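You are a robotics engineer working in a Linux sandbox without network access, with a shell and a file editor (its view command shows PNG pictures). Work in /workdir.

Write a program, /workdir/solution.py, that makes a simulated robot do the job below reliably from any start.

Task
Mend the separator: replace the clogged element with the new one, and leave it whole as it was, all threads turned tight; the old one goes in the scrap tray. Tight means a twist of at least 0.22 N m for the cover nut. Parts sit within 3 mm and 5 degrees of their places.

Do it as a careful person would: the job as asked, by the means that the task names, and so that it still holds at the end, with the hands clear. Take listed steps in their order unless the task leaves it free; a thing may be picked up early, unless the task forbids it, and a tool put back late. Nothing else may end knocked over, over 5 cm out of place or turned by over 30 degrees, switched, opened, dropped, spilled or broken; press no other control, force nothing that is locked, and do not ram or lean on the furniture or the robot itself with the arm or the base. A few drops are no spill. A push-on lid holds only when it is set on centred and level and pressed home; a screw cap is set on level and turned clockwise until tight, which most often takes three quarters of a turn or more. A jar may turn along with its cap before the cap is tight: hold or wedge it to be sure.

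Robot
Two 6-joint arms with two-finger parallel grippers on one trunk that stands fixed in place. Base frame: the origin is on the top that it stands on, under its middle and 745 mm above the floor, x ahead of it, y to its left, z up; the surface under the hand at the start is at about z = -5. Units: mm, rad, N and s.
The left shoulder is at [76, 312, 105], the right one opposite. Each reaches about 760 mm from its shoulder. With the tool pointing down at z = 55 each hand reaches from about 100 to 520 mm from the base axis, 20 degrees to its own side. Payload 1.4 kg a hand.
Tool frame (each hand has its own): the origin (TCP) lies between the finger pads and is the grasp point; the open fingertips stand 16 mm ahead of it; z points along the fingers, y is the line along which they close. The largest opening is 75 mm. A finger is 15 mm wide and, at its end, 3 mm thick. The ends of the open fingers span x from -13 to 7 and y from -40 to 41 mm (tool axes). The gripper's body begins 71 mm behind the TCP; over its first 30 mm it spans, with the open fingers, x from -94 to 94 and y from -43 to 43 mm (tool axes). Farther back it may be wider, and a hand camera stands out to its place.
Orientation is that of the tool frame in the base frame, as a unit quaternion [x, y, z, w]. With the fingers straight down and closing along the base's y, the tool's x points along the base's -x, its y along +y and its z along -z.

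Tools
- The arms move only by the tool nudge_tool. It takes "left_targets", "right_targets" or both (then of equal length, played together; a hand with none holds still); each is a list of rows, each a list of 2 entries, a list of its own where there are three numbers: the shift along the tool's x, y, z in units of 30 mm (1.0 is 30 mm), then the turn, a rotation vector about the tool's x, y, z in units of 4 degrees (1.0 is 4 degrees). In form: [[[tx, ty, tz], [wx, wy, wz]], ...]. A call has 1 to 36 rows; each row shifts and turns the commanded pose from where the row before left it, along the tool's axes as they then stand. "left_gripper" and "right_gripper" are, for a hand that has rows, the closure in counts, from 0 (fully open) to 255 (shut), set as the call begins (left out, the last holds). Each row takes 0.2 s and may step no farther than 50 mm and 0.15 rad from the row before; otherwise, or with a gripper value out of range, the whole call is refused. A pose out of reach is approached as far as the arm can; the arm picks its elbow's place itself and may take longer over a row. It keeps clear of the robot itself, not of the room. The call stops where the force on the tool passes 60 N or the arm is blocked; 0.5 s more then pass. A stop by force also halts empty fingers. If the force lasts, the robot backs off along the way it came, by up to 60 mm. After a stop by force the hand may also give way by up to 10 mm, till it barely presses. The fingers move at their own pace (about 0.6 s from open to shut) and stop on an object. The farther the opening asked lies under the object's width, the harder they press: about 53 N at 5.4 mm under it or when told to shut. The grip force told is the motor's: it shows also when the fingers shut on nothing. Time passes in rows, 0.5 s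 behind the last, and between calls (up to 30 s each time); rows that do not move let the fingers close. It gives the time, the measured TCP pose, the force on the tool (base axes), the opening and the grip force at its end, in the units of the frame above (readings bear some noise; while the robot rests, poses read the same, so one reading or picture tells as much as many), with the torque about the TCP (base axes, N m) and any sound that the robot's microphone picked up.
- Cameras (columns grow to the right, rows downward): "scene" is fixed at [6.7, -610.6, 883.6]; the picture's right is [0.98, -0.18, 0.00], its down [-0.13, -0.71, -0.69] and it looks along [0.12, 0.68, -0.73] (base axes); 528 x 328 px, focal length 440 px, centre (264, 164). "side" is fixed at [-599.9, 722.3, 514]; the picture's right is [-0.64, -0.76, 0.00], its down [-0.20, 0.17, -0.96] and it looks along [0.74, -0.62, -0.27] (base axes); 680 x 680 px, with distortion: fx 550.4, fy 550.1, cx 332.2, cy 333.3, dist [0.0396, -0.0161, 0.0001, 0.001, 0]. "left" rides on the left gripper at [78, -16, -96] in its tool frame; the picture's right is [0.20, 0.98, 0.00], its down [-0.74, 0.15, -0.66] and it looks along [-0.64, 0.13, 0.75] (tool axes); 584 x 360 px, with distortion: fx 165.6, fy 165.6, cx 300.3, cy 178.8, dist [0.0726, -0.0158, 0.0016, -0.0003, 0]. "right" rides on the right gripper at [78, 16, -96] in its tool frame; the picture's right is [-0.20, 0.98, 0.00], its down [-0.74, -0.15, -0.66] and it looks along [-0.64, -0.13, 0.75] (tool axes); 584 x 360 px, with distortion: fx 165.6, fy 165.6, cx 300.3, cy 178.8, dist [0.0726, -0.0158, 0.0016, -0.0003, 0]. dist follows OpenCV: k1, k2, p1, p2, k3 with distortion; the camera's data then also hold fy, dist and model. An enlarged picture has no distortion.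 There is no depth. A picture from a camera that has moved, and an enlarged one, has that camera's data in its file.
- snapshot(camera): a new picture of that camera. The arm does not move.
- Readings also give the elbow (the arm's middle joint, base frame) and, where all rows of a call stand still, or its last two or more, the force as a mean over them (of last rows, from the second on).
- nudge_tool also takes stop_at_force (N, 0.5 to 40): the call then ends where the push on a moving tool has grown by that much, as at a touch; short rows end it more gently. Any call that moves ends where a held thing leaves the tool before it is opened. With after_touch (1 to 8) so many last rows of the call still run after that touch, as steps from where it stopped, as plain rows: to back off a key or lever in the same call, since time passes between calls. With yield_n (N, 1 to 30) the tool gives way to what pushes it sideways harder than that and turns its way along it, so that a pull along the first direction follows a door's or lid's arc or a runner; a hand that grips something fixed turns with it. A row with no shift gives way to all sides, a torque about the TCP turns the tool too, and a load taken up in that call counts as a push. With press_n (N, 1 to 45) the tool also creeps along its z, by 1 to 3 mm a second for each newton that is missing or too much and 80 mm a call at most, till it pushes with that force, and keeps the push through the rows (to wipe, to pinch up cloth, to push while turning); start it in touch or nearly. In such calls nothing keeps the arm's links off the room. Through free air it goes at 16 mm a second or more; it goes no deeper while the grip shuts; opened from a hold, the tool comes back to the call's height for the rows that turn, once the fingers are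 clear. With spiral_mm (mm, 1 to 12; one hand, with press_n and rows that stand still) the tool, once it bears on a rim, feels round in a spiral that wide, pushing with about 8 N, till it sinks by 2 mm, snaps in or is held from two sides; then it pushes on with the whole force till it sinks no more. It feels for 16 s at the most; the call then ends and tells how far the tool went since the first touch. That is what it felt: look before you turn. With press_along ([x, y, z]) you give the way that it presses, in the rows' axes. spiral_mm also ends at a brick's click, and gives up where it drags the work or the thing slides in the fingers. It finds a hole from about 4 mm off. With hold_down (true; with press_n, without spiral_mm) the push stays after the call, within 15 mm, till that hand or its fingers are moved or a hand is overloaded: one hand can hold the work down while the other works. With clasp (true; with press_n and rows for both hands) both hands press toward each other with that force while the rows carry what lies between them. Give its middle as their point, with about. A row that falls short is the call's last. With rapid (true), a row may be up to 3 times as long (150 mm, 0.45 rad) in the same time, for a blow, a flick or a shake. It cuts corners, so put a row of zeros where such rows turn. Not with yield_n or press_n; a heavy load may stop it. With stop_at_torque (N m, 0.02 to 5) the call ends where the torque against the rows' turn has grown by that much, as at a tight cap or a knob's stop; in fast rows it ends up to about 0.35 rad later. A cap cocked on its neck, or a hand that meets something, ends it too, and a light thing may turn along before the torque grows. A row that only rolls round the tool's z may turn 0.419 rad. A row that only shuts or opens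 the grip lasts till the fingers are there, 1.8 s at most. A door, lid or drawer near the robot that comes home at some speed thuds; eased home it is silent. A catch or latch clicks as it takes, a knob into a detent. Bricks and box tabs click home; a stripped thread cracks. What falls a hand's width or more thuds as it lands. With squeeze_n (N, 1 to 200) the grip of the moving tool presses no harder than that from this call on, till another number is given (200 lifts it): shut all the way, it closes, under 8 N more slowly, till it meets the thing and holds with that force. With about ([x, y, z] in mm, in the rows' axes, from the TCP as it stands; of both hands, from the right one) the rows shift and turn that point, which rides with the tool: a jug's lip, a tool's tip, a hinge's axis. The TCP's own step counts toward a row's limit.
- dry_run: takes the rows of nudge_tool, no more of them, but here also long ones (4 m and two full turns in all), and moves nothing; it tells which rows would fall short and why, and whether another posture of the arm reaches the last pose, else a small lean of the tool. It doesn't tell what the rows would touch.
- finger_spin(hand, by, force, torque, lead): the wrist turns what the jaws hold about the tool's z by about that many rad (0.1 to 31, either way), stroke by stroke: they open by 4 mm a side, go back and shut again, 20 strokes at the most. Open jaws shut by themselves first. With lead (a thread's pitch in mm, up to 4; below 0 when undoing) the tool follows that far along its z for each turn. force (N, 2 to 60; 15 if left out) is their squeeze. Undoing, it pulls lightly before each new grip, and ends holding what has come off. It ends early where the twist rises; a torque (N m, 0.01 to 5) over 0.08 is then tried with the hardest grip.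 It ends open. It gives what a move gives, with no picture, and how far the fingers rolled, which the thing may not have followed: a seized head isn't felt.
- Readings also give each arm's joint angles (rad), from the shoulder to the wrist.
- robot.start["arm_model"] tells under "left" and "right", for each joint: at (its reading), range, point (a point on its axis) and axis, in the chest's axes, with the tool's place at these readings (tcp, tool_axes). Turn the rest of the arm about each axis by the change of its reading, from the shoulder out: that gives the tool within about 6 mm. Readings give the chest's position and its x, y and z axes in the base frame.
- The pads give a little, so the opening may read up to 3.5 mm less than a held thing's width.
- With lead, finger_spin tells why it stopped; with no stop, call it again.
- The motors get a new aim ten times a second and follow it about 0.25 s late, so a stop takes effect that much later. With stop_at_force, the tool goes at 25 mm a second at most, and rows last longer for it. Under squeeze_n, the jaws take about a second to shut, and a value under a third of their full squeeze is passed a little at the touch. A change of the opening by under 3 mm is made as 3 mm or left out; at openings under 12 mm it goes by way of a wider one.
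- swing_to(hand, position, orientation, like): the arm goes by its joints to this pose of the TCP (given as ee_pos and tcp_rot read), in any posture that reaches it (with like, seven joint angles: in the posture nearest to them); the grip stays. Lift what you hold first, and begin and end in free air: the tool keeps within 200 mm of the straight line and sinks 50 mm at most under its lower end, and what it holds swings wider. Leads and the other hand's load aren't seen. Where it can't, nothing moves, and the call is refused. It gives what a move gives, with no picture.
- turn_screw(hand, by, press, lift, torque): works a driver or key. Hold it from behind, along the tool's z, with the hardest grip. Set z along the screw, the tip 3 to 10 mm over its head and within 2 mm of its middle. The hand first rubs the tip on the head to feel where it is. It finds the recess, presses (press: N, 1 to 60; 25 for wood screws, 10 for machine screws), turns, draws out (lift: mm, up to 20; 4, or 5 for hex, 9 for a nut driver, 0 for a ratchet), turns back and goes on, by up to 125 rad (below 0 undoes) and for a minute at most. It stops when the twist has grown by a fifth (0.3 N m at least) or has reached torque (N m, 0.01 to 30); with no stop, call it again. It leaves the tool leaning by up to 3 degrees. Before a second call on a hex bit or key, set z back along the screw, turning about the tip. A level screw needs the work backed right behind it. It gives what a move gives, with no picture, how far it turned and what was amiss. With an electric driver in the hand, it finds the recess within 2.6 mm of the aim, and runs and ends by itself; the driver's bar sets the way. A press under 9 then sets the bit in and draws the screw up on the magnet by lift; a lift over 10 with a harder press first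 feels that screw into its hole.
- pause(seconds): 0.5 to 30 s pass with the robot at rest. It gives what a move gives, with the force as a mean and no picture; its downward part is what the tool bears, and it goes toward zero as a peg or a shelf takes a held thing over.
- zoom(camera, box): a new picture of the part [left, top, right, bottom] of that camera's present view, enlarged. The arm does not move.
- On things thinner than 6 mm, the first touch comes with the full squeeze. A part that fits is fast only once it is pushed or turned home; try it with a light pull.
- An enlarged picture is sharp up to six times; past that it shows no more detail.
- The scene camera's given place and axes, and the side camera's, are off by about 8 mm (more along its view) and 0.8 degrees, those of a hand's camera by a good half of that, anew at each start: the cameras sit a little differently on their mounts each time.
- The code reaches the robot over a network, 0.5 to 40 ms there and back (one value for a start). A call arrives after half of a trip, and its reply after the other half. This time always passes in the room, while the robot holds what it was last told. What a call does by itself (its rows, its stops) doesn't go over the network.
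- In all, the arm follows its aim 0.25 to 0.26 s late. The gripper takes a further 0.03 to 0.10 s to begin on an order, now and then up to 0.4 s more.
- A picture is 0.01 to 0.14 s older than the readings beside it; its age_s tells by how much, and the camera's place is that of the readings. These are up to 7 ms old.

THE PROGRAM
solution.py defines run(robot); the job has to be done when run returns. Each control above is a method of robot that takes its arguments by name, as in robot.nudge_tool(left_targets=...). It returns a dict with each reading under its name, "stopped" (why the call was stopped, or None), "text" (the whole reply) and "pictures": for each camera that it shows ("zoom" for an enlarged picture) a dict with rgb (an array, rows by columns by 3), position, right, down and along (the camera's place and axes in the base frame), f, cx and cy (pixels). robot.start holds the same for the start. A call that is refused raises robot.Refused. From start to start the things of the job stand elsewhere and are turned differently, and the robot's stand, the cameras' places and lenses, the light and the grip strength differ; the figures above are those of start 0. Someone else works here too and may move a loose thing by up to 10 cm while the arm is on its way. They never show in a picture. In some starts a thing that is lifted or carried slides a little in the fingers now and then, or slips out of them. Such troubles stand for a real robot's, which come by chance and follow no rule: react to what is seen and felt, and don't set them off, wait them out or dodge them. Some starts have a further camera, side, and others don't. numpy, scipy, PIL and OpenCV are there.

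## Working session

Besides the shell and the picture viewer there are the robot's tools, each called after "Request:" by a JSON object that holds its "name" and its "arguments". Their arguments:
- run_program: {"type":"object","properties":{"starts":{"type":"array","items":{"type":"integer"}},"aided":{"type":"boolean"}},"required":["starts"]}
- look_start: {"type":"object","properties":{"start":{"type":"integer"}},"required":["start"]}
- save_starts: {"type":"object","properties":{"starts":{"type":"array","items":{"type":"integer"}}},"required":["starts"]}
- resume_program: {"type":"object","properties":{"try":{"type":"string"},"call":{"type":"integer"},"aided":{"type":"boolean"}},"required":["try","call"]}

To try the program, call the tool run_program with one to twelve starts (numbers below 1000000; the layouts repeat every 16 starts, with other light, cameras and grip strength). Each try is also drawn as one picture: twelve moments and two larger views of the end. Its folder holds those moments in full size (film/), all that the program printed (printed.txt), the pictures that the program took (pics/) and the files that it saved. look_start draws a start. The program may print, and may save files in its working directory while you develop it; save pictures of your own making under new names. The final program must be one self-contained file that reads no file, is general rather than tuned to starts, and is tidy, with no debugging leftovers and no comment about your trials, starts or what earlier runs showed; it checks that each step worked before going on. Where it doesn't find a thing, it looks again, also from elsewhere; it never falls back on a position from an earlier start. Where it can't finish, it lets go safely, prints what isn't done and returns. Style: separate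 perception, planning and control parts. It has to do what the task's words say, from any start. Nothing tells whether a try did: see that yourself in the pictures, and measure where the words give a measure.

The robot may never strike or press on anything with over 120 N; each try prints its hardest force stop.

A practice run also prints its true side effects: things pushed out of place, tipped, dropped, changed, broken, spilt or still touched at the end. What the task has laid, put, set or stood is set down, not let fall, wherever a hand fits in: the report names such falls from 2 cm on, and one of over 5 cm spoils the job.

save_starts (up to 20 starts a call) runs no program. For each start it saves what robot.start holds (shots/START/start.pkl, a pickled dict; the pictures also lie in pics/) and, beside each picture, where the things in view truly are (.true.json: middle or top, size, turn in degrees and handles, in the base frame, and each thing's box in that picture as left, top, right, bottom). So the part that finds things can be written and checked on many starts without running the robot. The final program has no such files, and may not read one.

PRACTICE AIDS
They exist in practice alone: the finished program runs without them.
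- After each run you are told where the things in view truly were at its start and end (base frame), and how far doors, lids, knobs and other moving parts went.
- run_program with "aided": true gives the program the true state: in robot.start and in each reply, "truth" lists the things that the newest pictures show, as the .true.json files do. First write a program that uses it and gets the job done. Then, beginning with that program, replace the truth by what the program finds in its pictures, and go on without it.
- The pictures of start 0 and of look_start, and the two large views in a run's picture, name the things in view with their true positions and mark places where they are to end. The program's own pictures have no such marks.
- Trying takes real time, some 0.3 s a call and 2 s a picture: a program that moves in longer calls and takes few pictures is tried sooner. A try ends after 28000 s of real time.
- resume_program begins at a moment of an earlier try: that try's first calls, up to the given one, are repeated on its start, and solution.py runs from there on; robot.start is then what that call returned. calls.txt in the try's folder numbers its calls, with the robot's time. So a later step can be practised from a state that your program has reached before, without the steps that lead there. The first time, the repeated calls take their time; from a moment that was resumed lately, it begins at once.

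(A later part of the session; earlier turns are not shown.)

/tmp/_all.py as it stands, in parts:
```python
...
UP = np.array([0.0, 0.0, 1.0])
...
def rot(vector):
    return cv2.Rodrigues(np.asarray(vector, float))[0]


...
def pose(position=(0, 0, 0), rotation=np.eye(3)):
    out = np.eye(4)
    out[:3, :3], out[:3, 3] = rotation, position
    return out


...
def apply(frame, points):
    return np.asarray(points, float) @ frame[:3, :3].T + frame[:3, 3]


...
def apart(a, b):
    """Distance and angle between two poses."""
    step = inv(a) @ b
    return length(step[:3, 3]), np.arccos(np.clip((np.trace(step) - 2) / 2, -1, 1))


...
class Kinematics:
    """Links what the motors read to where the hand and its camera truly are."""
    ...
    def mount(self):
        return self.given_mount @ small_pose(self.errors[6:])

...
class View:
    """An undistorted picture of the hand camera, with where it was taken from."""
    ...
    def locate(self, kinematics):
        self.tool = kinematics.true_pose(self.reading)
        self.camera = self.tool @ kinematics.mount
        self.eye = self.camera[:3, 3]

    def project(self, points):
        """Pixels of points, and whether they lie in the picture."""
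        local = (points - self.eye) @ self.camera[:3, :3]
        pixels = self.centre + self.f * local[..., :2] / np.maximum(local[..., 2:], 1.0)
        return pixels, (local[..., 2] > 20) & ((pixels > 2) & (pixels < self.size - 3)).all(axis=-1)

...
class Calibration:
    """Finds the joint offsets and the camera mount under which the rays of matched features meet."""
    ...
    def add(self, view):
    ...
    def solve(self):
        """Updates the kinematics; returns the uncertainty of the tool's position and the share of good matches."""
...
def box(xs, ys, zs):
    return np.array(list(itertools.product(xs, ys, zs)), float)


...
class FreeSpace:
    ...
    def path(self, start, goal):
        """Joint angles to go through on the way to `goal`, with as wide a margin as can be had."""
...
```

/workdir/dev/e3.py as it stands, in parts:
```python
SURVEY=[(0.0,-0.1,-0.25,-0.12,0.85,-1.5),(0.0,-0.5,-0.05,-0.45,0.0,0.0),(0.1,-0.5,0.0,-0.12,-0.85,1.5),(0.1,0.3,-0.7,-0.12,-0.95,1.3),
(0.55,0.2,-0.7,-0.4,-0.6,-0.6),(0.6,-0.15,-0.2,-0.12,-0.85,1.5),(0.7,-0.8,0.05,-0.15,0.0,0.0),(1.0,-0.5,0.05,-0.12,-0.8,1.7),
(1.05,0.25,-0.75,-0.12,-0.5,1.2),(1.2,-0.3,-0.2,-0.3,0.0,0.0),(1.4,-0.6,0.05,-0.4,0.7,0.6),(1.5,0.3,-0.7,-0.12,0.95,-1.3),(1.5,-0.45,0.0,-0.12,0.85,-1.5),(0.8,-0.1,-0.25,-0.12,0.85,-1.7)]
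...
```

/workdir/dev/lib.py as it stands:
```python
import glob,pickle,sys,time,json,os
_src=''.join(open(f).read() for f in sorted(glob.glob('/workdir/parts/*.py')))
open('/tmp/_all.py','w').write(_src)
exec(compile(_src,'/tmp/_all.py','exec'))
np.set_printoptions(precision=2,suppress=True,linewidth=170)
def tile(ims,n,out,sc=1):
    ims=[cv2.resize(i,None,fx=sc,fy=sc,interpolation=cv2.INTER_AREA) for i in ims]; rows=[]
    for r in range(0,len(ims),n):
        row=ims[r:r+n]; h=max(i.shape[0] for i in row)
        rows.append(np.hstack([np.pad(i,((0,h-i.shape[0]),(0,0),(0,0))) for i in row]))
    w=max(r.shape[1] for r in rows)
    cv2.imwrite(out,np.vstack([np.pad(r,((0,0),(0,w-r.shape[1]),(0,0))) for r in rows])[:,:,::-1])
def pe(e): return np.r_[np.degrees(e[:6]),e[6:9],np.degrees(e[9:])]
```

```bash
cd /workdir; for d in runs/007* runs/008*; do cp $d/d.pkl data/d${d##*start}.pkl; done; cat >> dev/lib.py <<'E'
def mkview(d):
    v=View.__new__(View); v.__dict__.update(d); return v
def load(n):
    D=pickle.load(open(f'/workdir/data/d{n}.pkl','rb'))
    D['survey']=[mkview(v) for v in D['survey']]; D['fingers']=[mkview(v) for v in D['fingers']]; D['close']=[(mkview(a),mkview(b)) for a,b in D['close']]
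    D['k']=Kinematics('right',D['start'])
    if os.path.exists(f'/workdir/data/e{n}.npy'):
        D['k'].errors=np.load(f'/workdir/data/e{n}.npy')
        for v in D['survey']+D['fingers']+[v for p in D['close'] for v in p]: v.locate(D['k'])
    return D
SETS=[0,2,9,11,12,13,14,15]
E
cat > dev/t6.py <<'E'
from lib import *
for n in SETS:
    D=load(n); k=D['k']; k.errors*=0; c=Calibration(k)
    for v in D['survey']: c.add(v)
    r=c.solve(); print(n,np.array(r),pe(k.errors),k.mount[:3,3]); A=[v.camera for v,_ in D['close']]
    for v,z in D['close']: c.add(v)
    r=c.solve(); print(' ',np.array(r),pe(k.errors),k.mount[:3,3],np.array([apart(a,v.camera) for a,(v,_) in zip(A,D['close'])]).mean(0)*[1,57.3])
    np.save(f'data/e{n}.npy',k.errors)
    if n==0: tile([v.rgb for v in D['survey']+D['fingers'][:2]],4,'v/a.png',0.75)
E
python3 dev/t6.py
```

```text
0 [0.75 0.96] [ 0.    0.1  -0.27  3.35  1.17 -0.73  7.34  0.61  4.2   0.16 -0.29 -0.37] [ 73.8   22.96 -92.77]
  [0.66 0.95] [-0.    0.11 -0.36  3.35  1.19 -0.77  7.53  0.07  5.3   0.17 -0.27 -0.36] [ 73.45  23.09 -91.58] [1.25 0.09]
2 [0.73 0.97] [-0.    0.03 -0.41  1.2  -0.74  2.22  0.39 -0.92  0.44 -0.15 -0.06 -0.03] [ 78.78  16.6  -94.45]
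  [0.67 0.95] [-0.    0.06 -0.8   1.39 -0.73  2.23  0.5  -0.91  0.89 -0.17 -0.04 -0.02] [ 78.47  16.64 -94.13] [1.53 0.21]
9 [0.77 0.96] [ -0.     0.33  -0.22  -0.66   1.28   3.99   0.23   2.18 -12.3    0.12  -0.44  -0.33] [  83.84   17.63 -105.64]
  [0.7  0.95] [ -0.     0.32  -0.37  -0.6    1.28   3.95   0.08   2.18 -12.34   0.15  -0.41  -0.31] [  83.89   17.49 -105.66] [0.45 0.1 ]cp: cannot stat 'runs/008_start11/d.pkl': No such file or directory
Traceback (most recent call last):
  File "/workdir/dev/t6.py", line 3, in <module>
    D=load(n); k=D['k']; k.errors*=0; c=Calibration(k)
  File "/workdir/dev/lib.py", line 17, in load
    D=pickle.load(open(f'/workdir/data/d{n}.pkl','rb'))
                  ~~~~^^^^^^^^^^^^^^^^^^^^^^^^^^^^^^^^
FileNotFoundError: [Errno 2] No such file or directory: '/workdir/data/d11.pkl'
```

View /workdir/v/a.png

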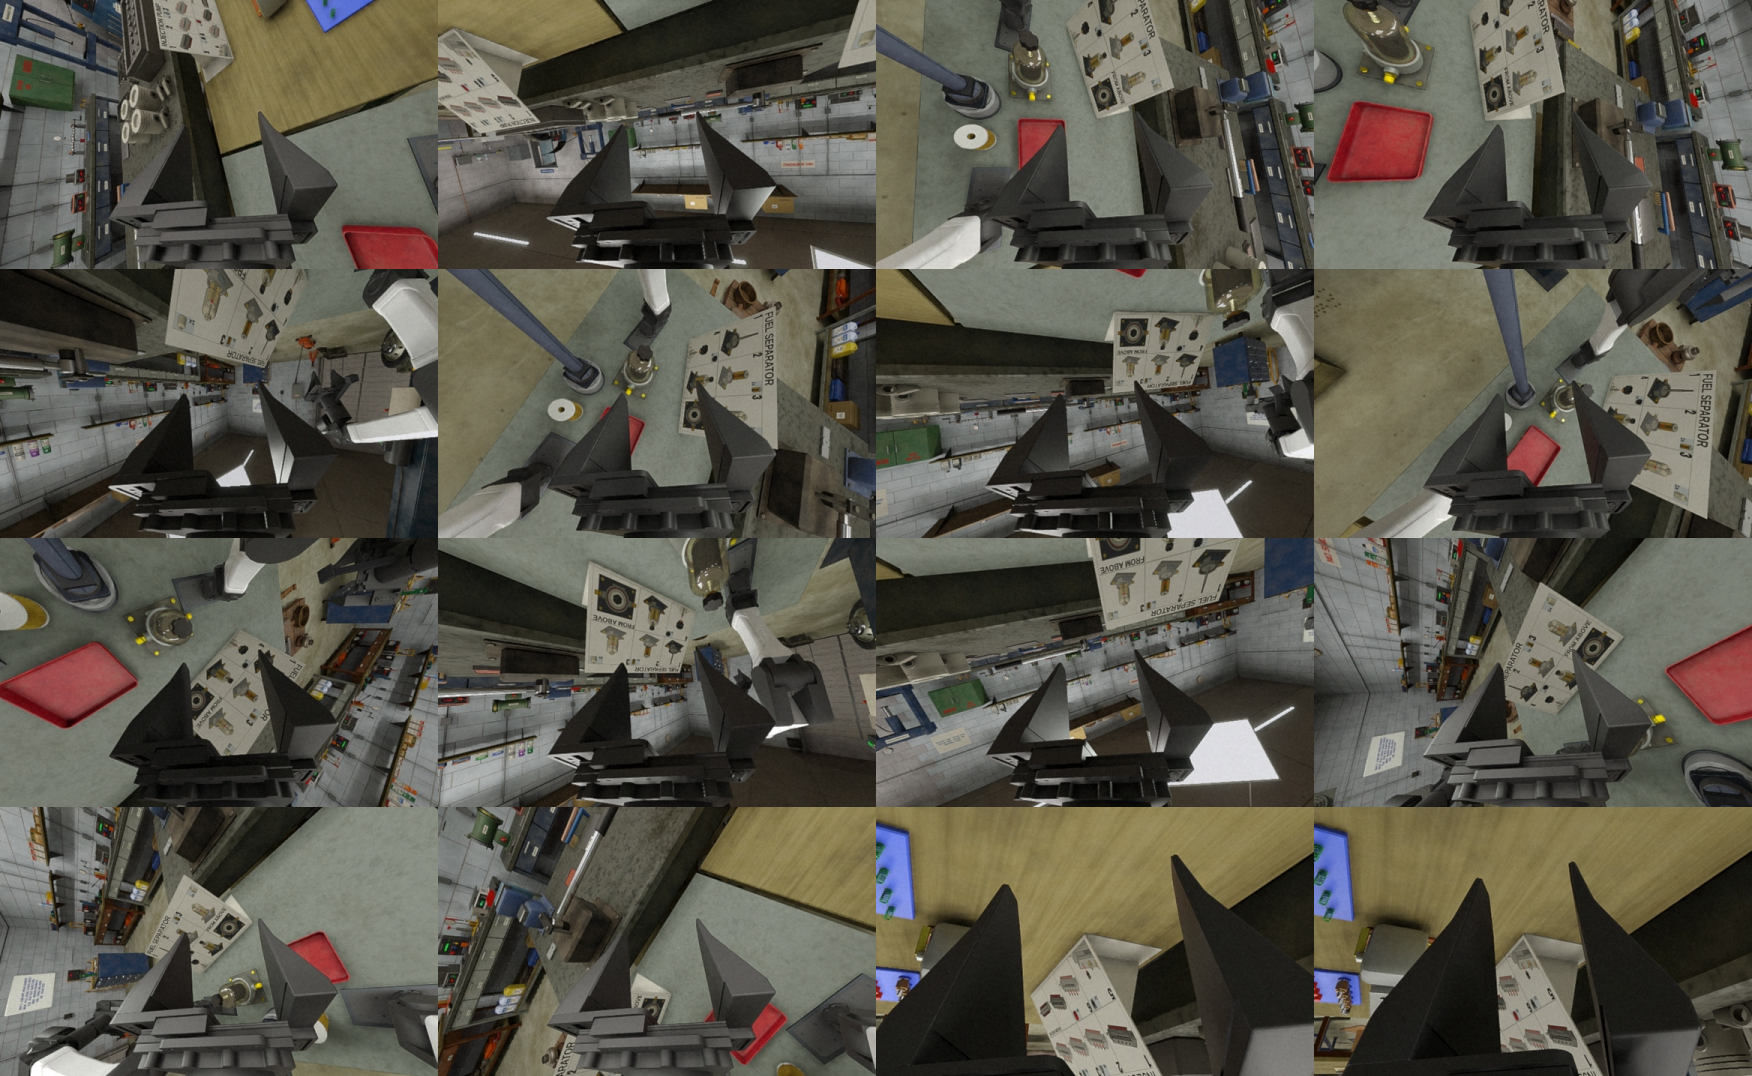

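```bash
cd /workdir
sed -i 's/SETS=\[0,2,9,11,/SETS=[0,2,9,/' dev/lib.py; sed -i 's/for n in SETS:/for n in SETS[3:]:/' dev/t6.py; python3 dev/t6.py
cat > dev/t7.py <<'E'
from lib import *
D=load(13)
tile([z.rgb[::-1,::-1] for _,z in D['close']][:12],4,'v/a.png',0.8)
E
python3 dev/t7.py
```

```text
12 [0.88 0.96] [ -0.     0.39   0.08   1.84   0.67   1.85  -2.64   1.83 -17.04   0.19  -0.65  -0.5 ] [  85.09   14.71 -105.33]
  [0.73 0.94] [ -0.     0.4   -0.57   2.3    0.57   1.76  -2.35   2.27 -16.7    0.24  -0.66  -0.51] [  84.49   14.88 -105.37] [2.93 0.22]
13 [0.78 0.97] [ -0.     0.8   -0.39   1.24  -2.08   0.3    0.9    2.62 -12.3    0.21  -0.18  -0.17] [  83.37   18.1  -106.22]
  [0.7  0.96] [ -0.     0.75  -0.97   1.67  -2.07   0.24   0.91   3.26 -12.03   0.22  -0.14  -0.13] [  82.72   17.97 -106.44] [2.6  0.24]
14 [0.97 0.96] [-0.    0.88 -0.36  2.07 -0.69  4.23 -1.74 -2.42 -5.95 -0.15 -0.42 -0.28] [ 84.43  15.36 -98.49]
  [0.74 0.95] [ 0.    0.91 -0.4   2.05 -0.66  4.21 -1.81 -2.81 -5.44 -0.13 -0.41 -0.28] [ 84.41  15.29 -97.85] [0.83 0.08]
15 [0.79 0.96] [-0.    0.39 -0.15  0.08 -2.21 -2.4  -0.59 -1.25 -7.69  0.05 -0.14 -0.14] [  84.32   16.67 -100.58]
  [0.7  0.96] [-0.    0.47 -1.16  0.83 -2.02 -2.44 -0.36 -0.63 -7.33  0.05 -0.08 -0.1 ] [  83.58   16.75 -100.71] [3.95 0.25]
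```

View /workdir/v/a.png

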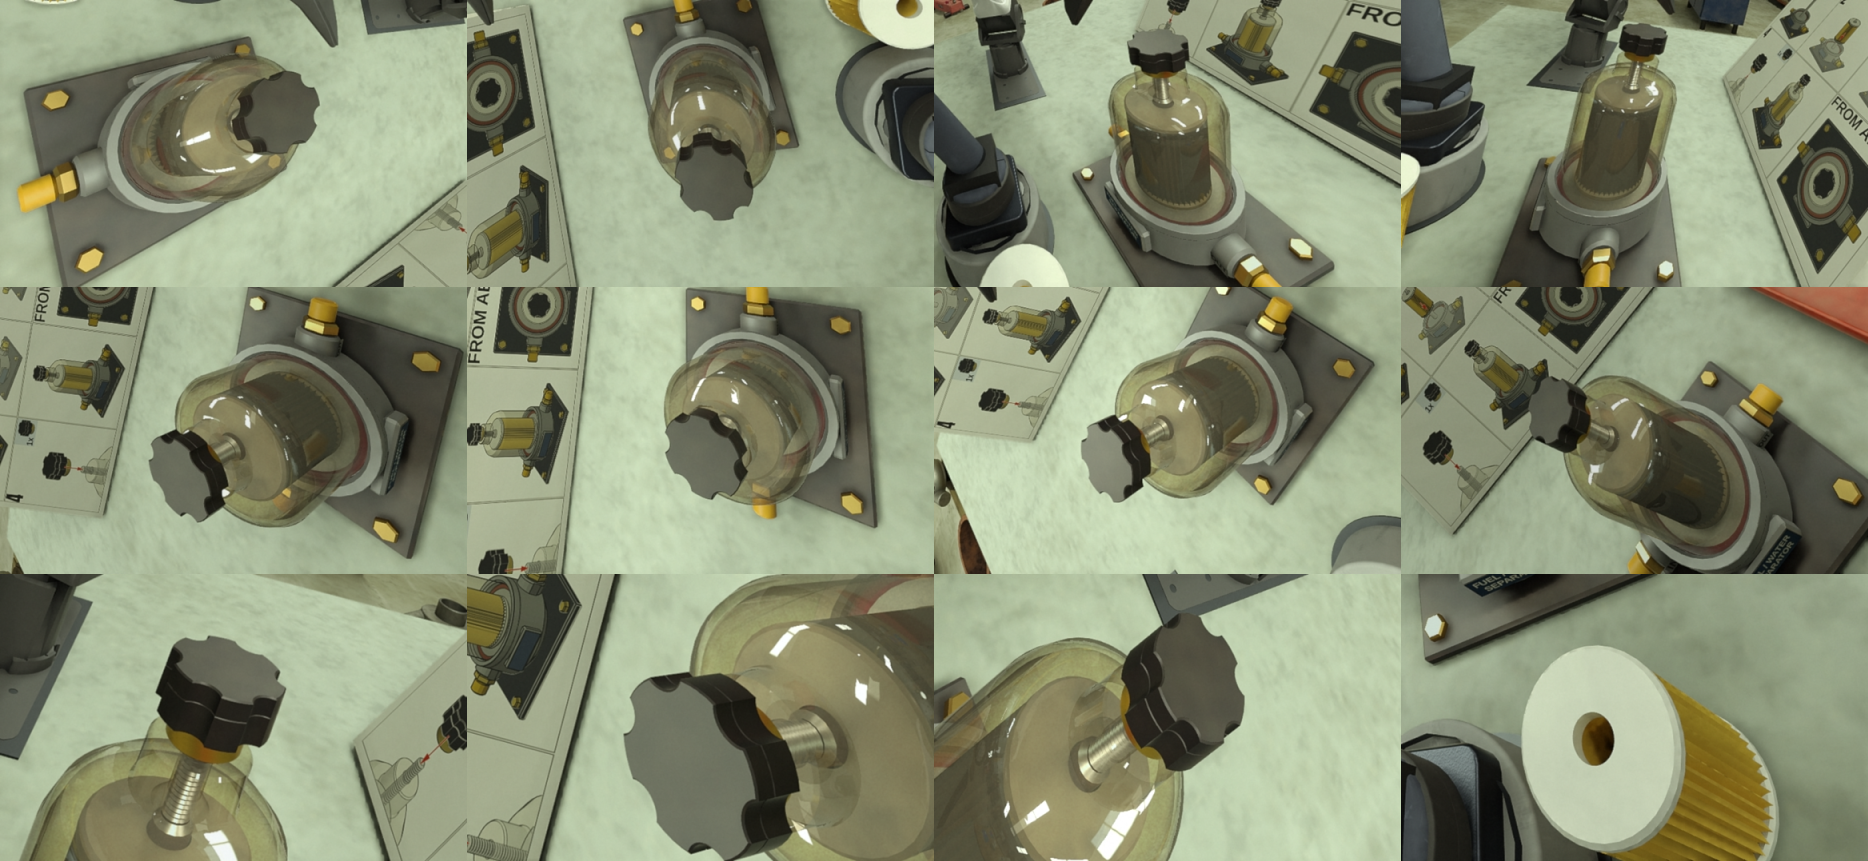

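```bash
cd /workdir; cat > dev/t8.py <<'E'
from lib import *
D=load(13); C=np.array(D['truth']['filter cover']['centre'])-99*UP; yaw=np.radians(D['truth']['filter cover']['yaw'])
def ortho(v,F,z,R,s,step=10):
    g=(np.arange(-R*s,R*s)+.5)/s; X,Y=np.meshgrid(g,-g)
    px,_=v.project(apply(F,np.stack([X,Y,X*0+z],-1))); im=cv2.remap(v.rgb,px.astype(np.float32),None,cv2.INTER_CUBIC)
    for a in range(-(R//step)*step,R,step):
        for b in range(-(R//step)*step,R,step): cv2.circle(im,(int((a+R)*s),int((b+R)*s)),1,(255,0,0) if a%(5*step)==0 or b%(5*step)==0 else (0,0,255),-1)
    return im
if __name__=='__main__':
  F=pose(C,rot(yaw*UP)); Z=[z for _,z in D['close']]
  t=D['truth']['scrap tray']; FT=pose([*t['centre'][:2],C[2]],rot(np.radians(t['yaw'])*UP))
  t=D['truth']['leaflet']; FL=pose([*t['centre'][:2],C[2]],rot(np.radians(t['yaw'])*UP))
  v=D['survey'][10]; im=cv2.resize(v.rgb,None,fx=1.5,fy=1.5)
  ims=[]
  for v in [D['survey'][3],D['survey'][5]]:
    im=v.rgb.copy()
    for p in apply(FL,np.r_[box((-210,210),(-96.5,96.5),(0,)),box((-210,210),(0,20,40,60),(265,))]):
      cv2.circle(im,tuple(v.project(p)[0].round().astype(int)),1,(255,0,0),-1)
    ims.append(cv2.resize(im[:230,200:470],None,fx=2,fy=2))
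  tile([ortho(Z[5],F,6,100,3),ortho(Z[4],F,55,75,4),ortho(Z[1],F,181,30,10,5),ortho(D['survey'][10],FT,35,115,2)]+ims,3,'v/a.png')
E
python3 dev/t8.py
```

```text
(no output)
```

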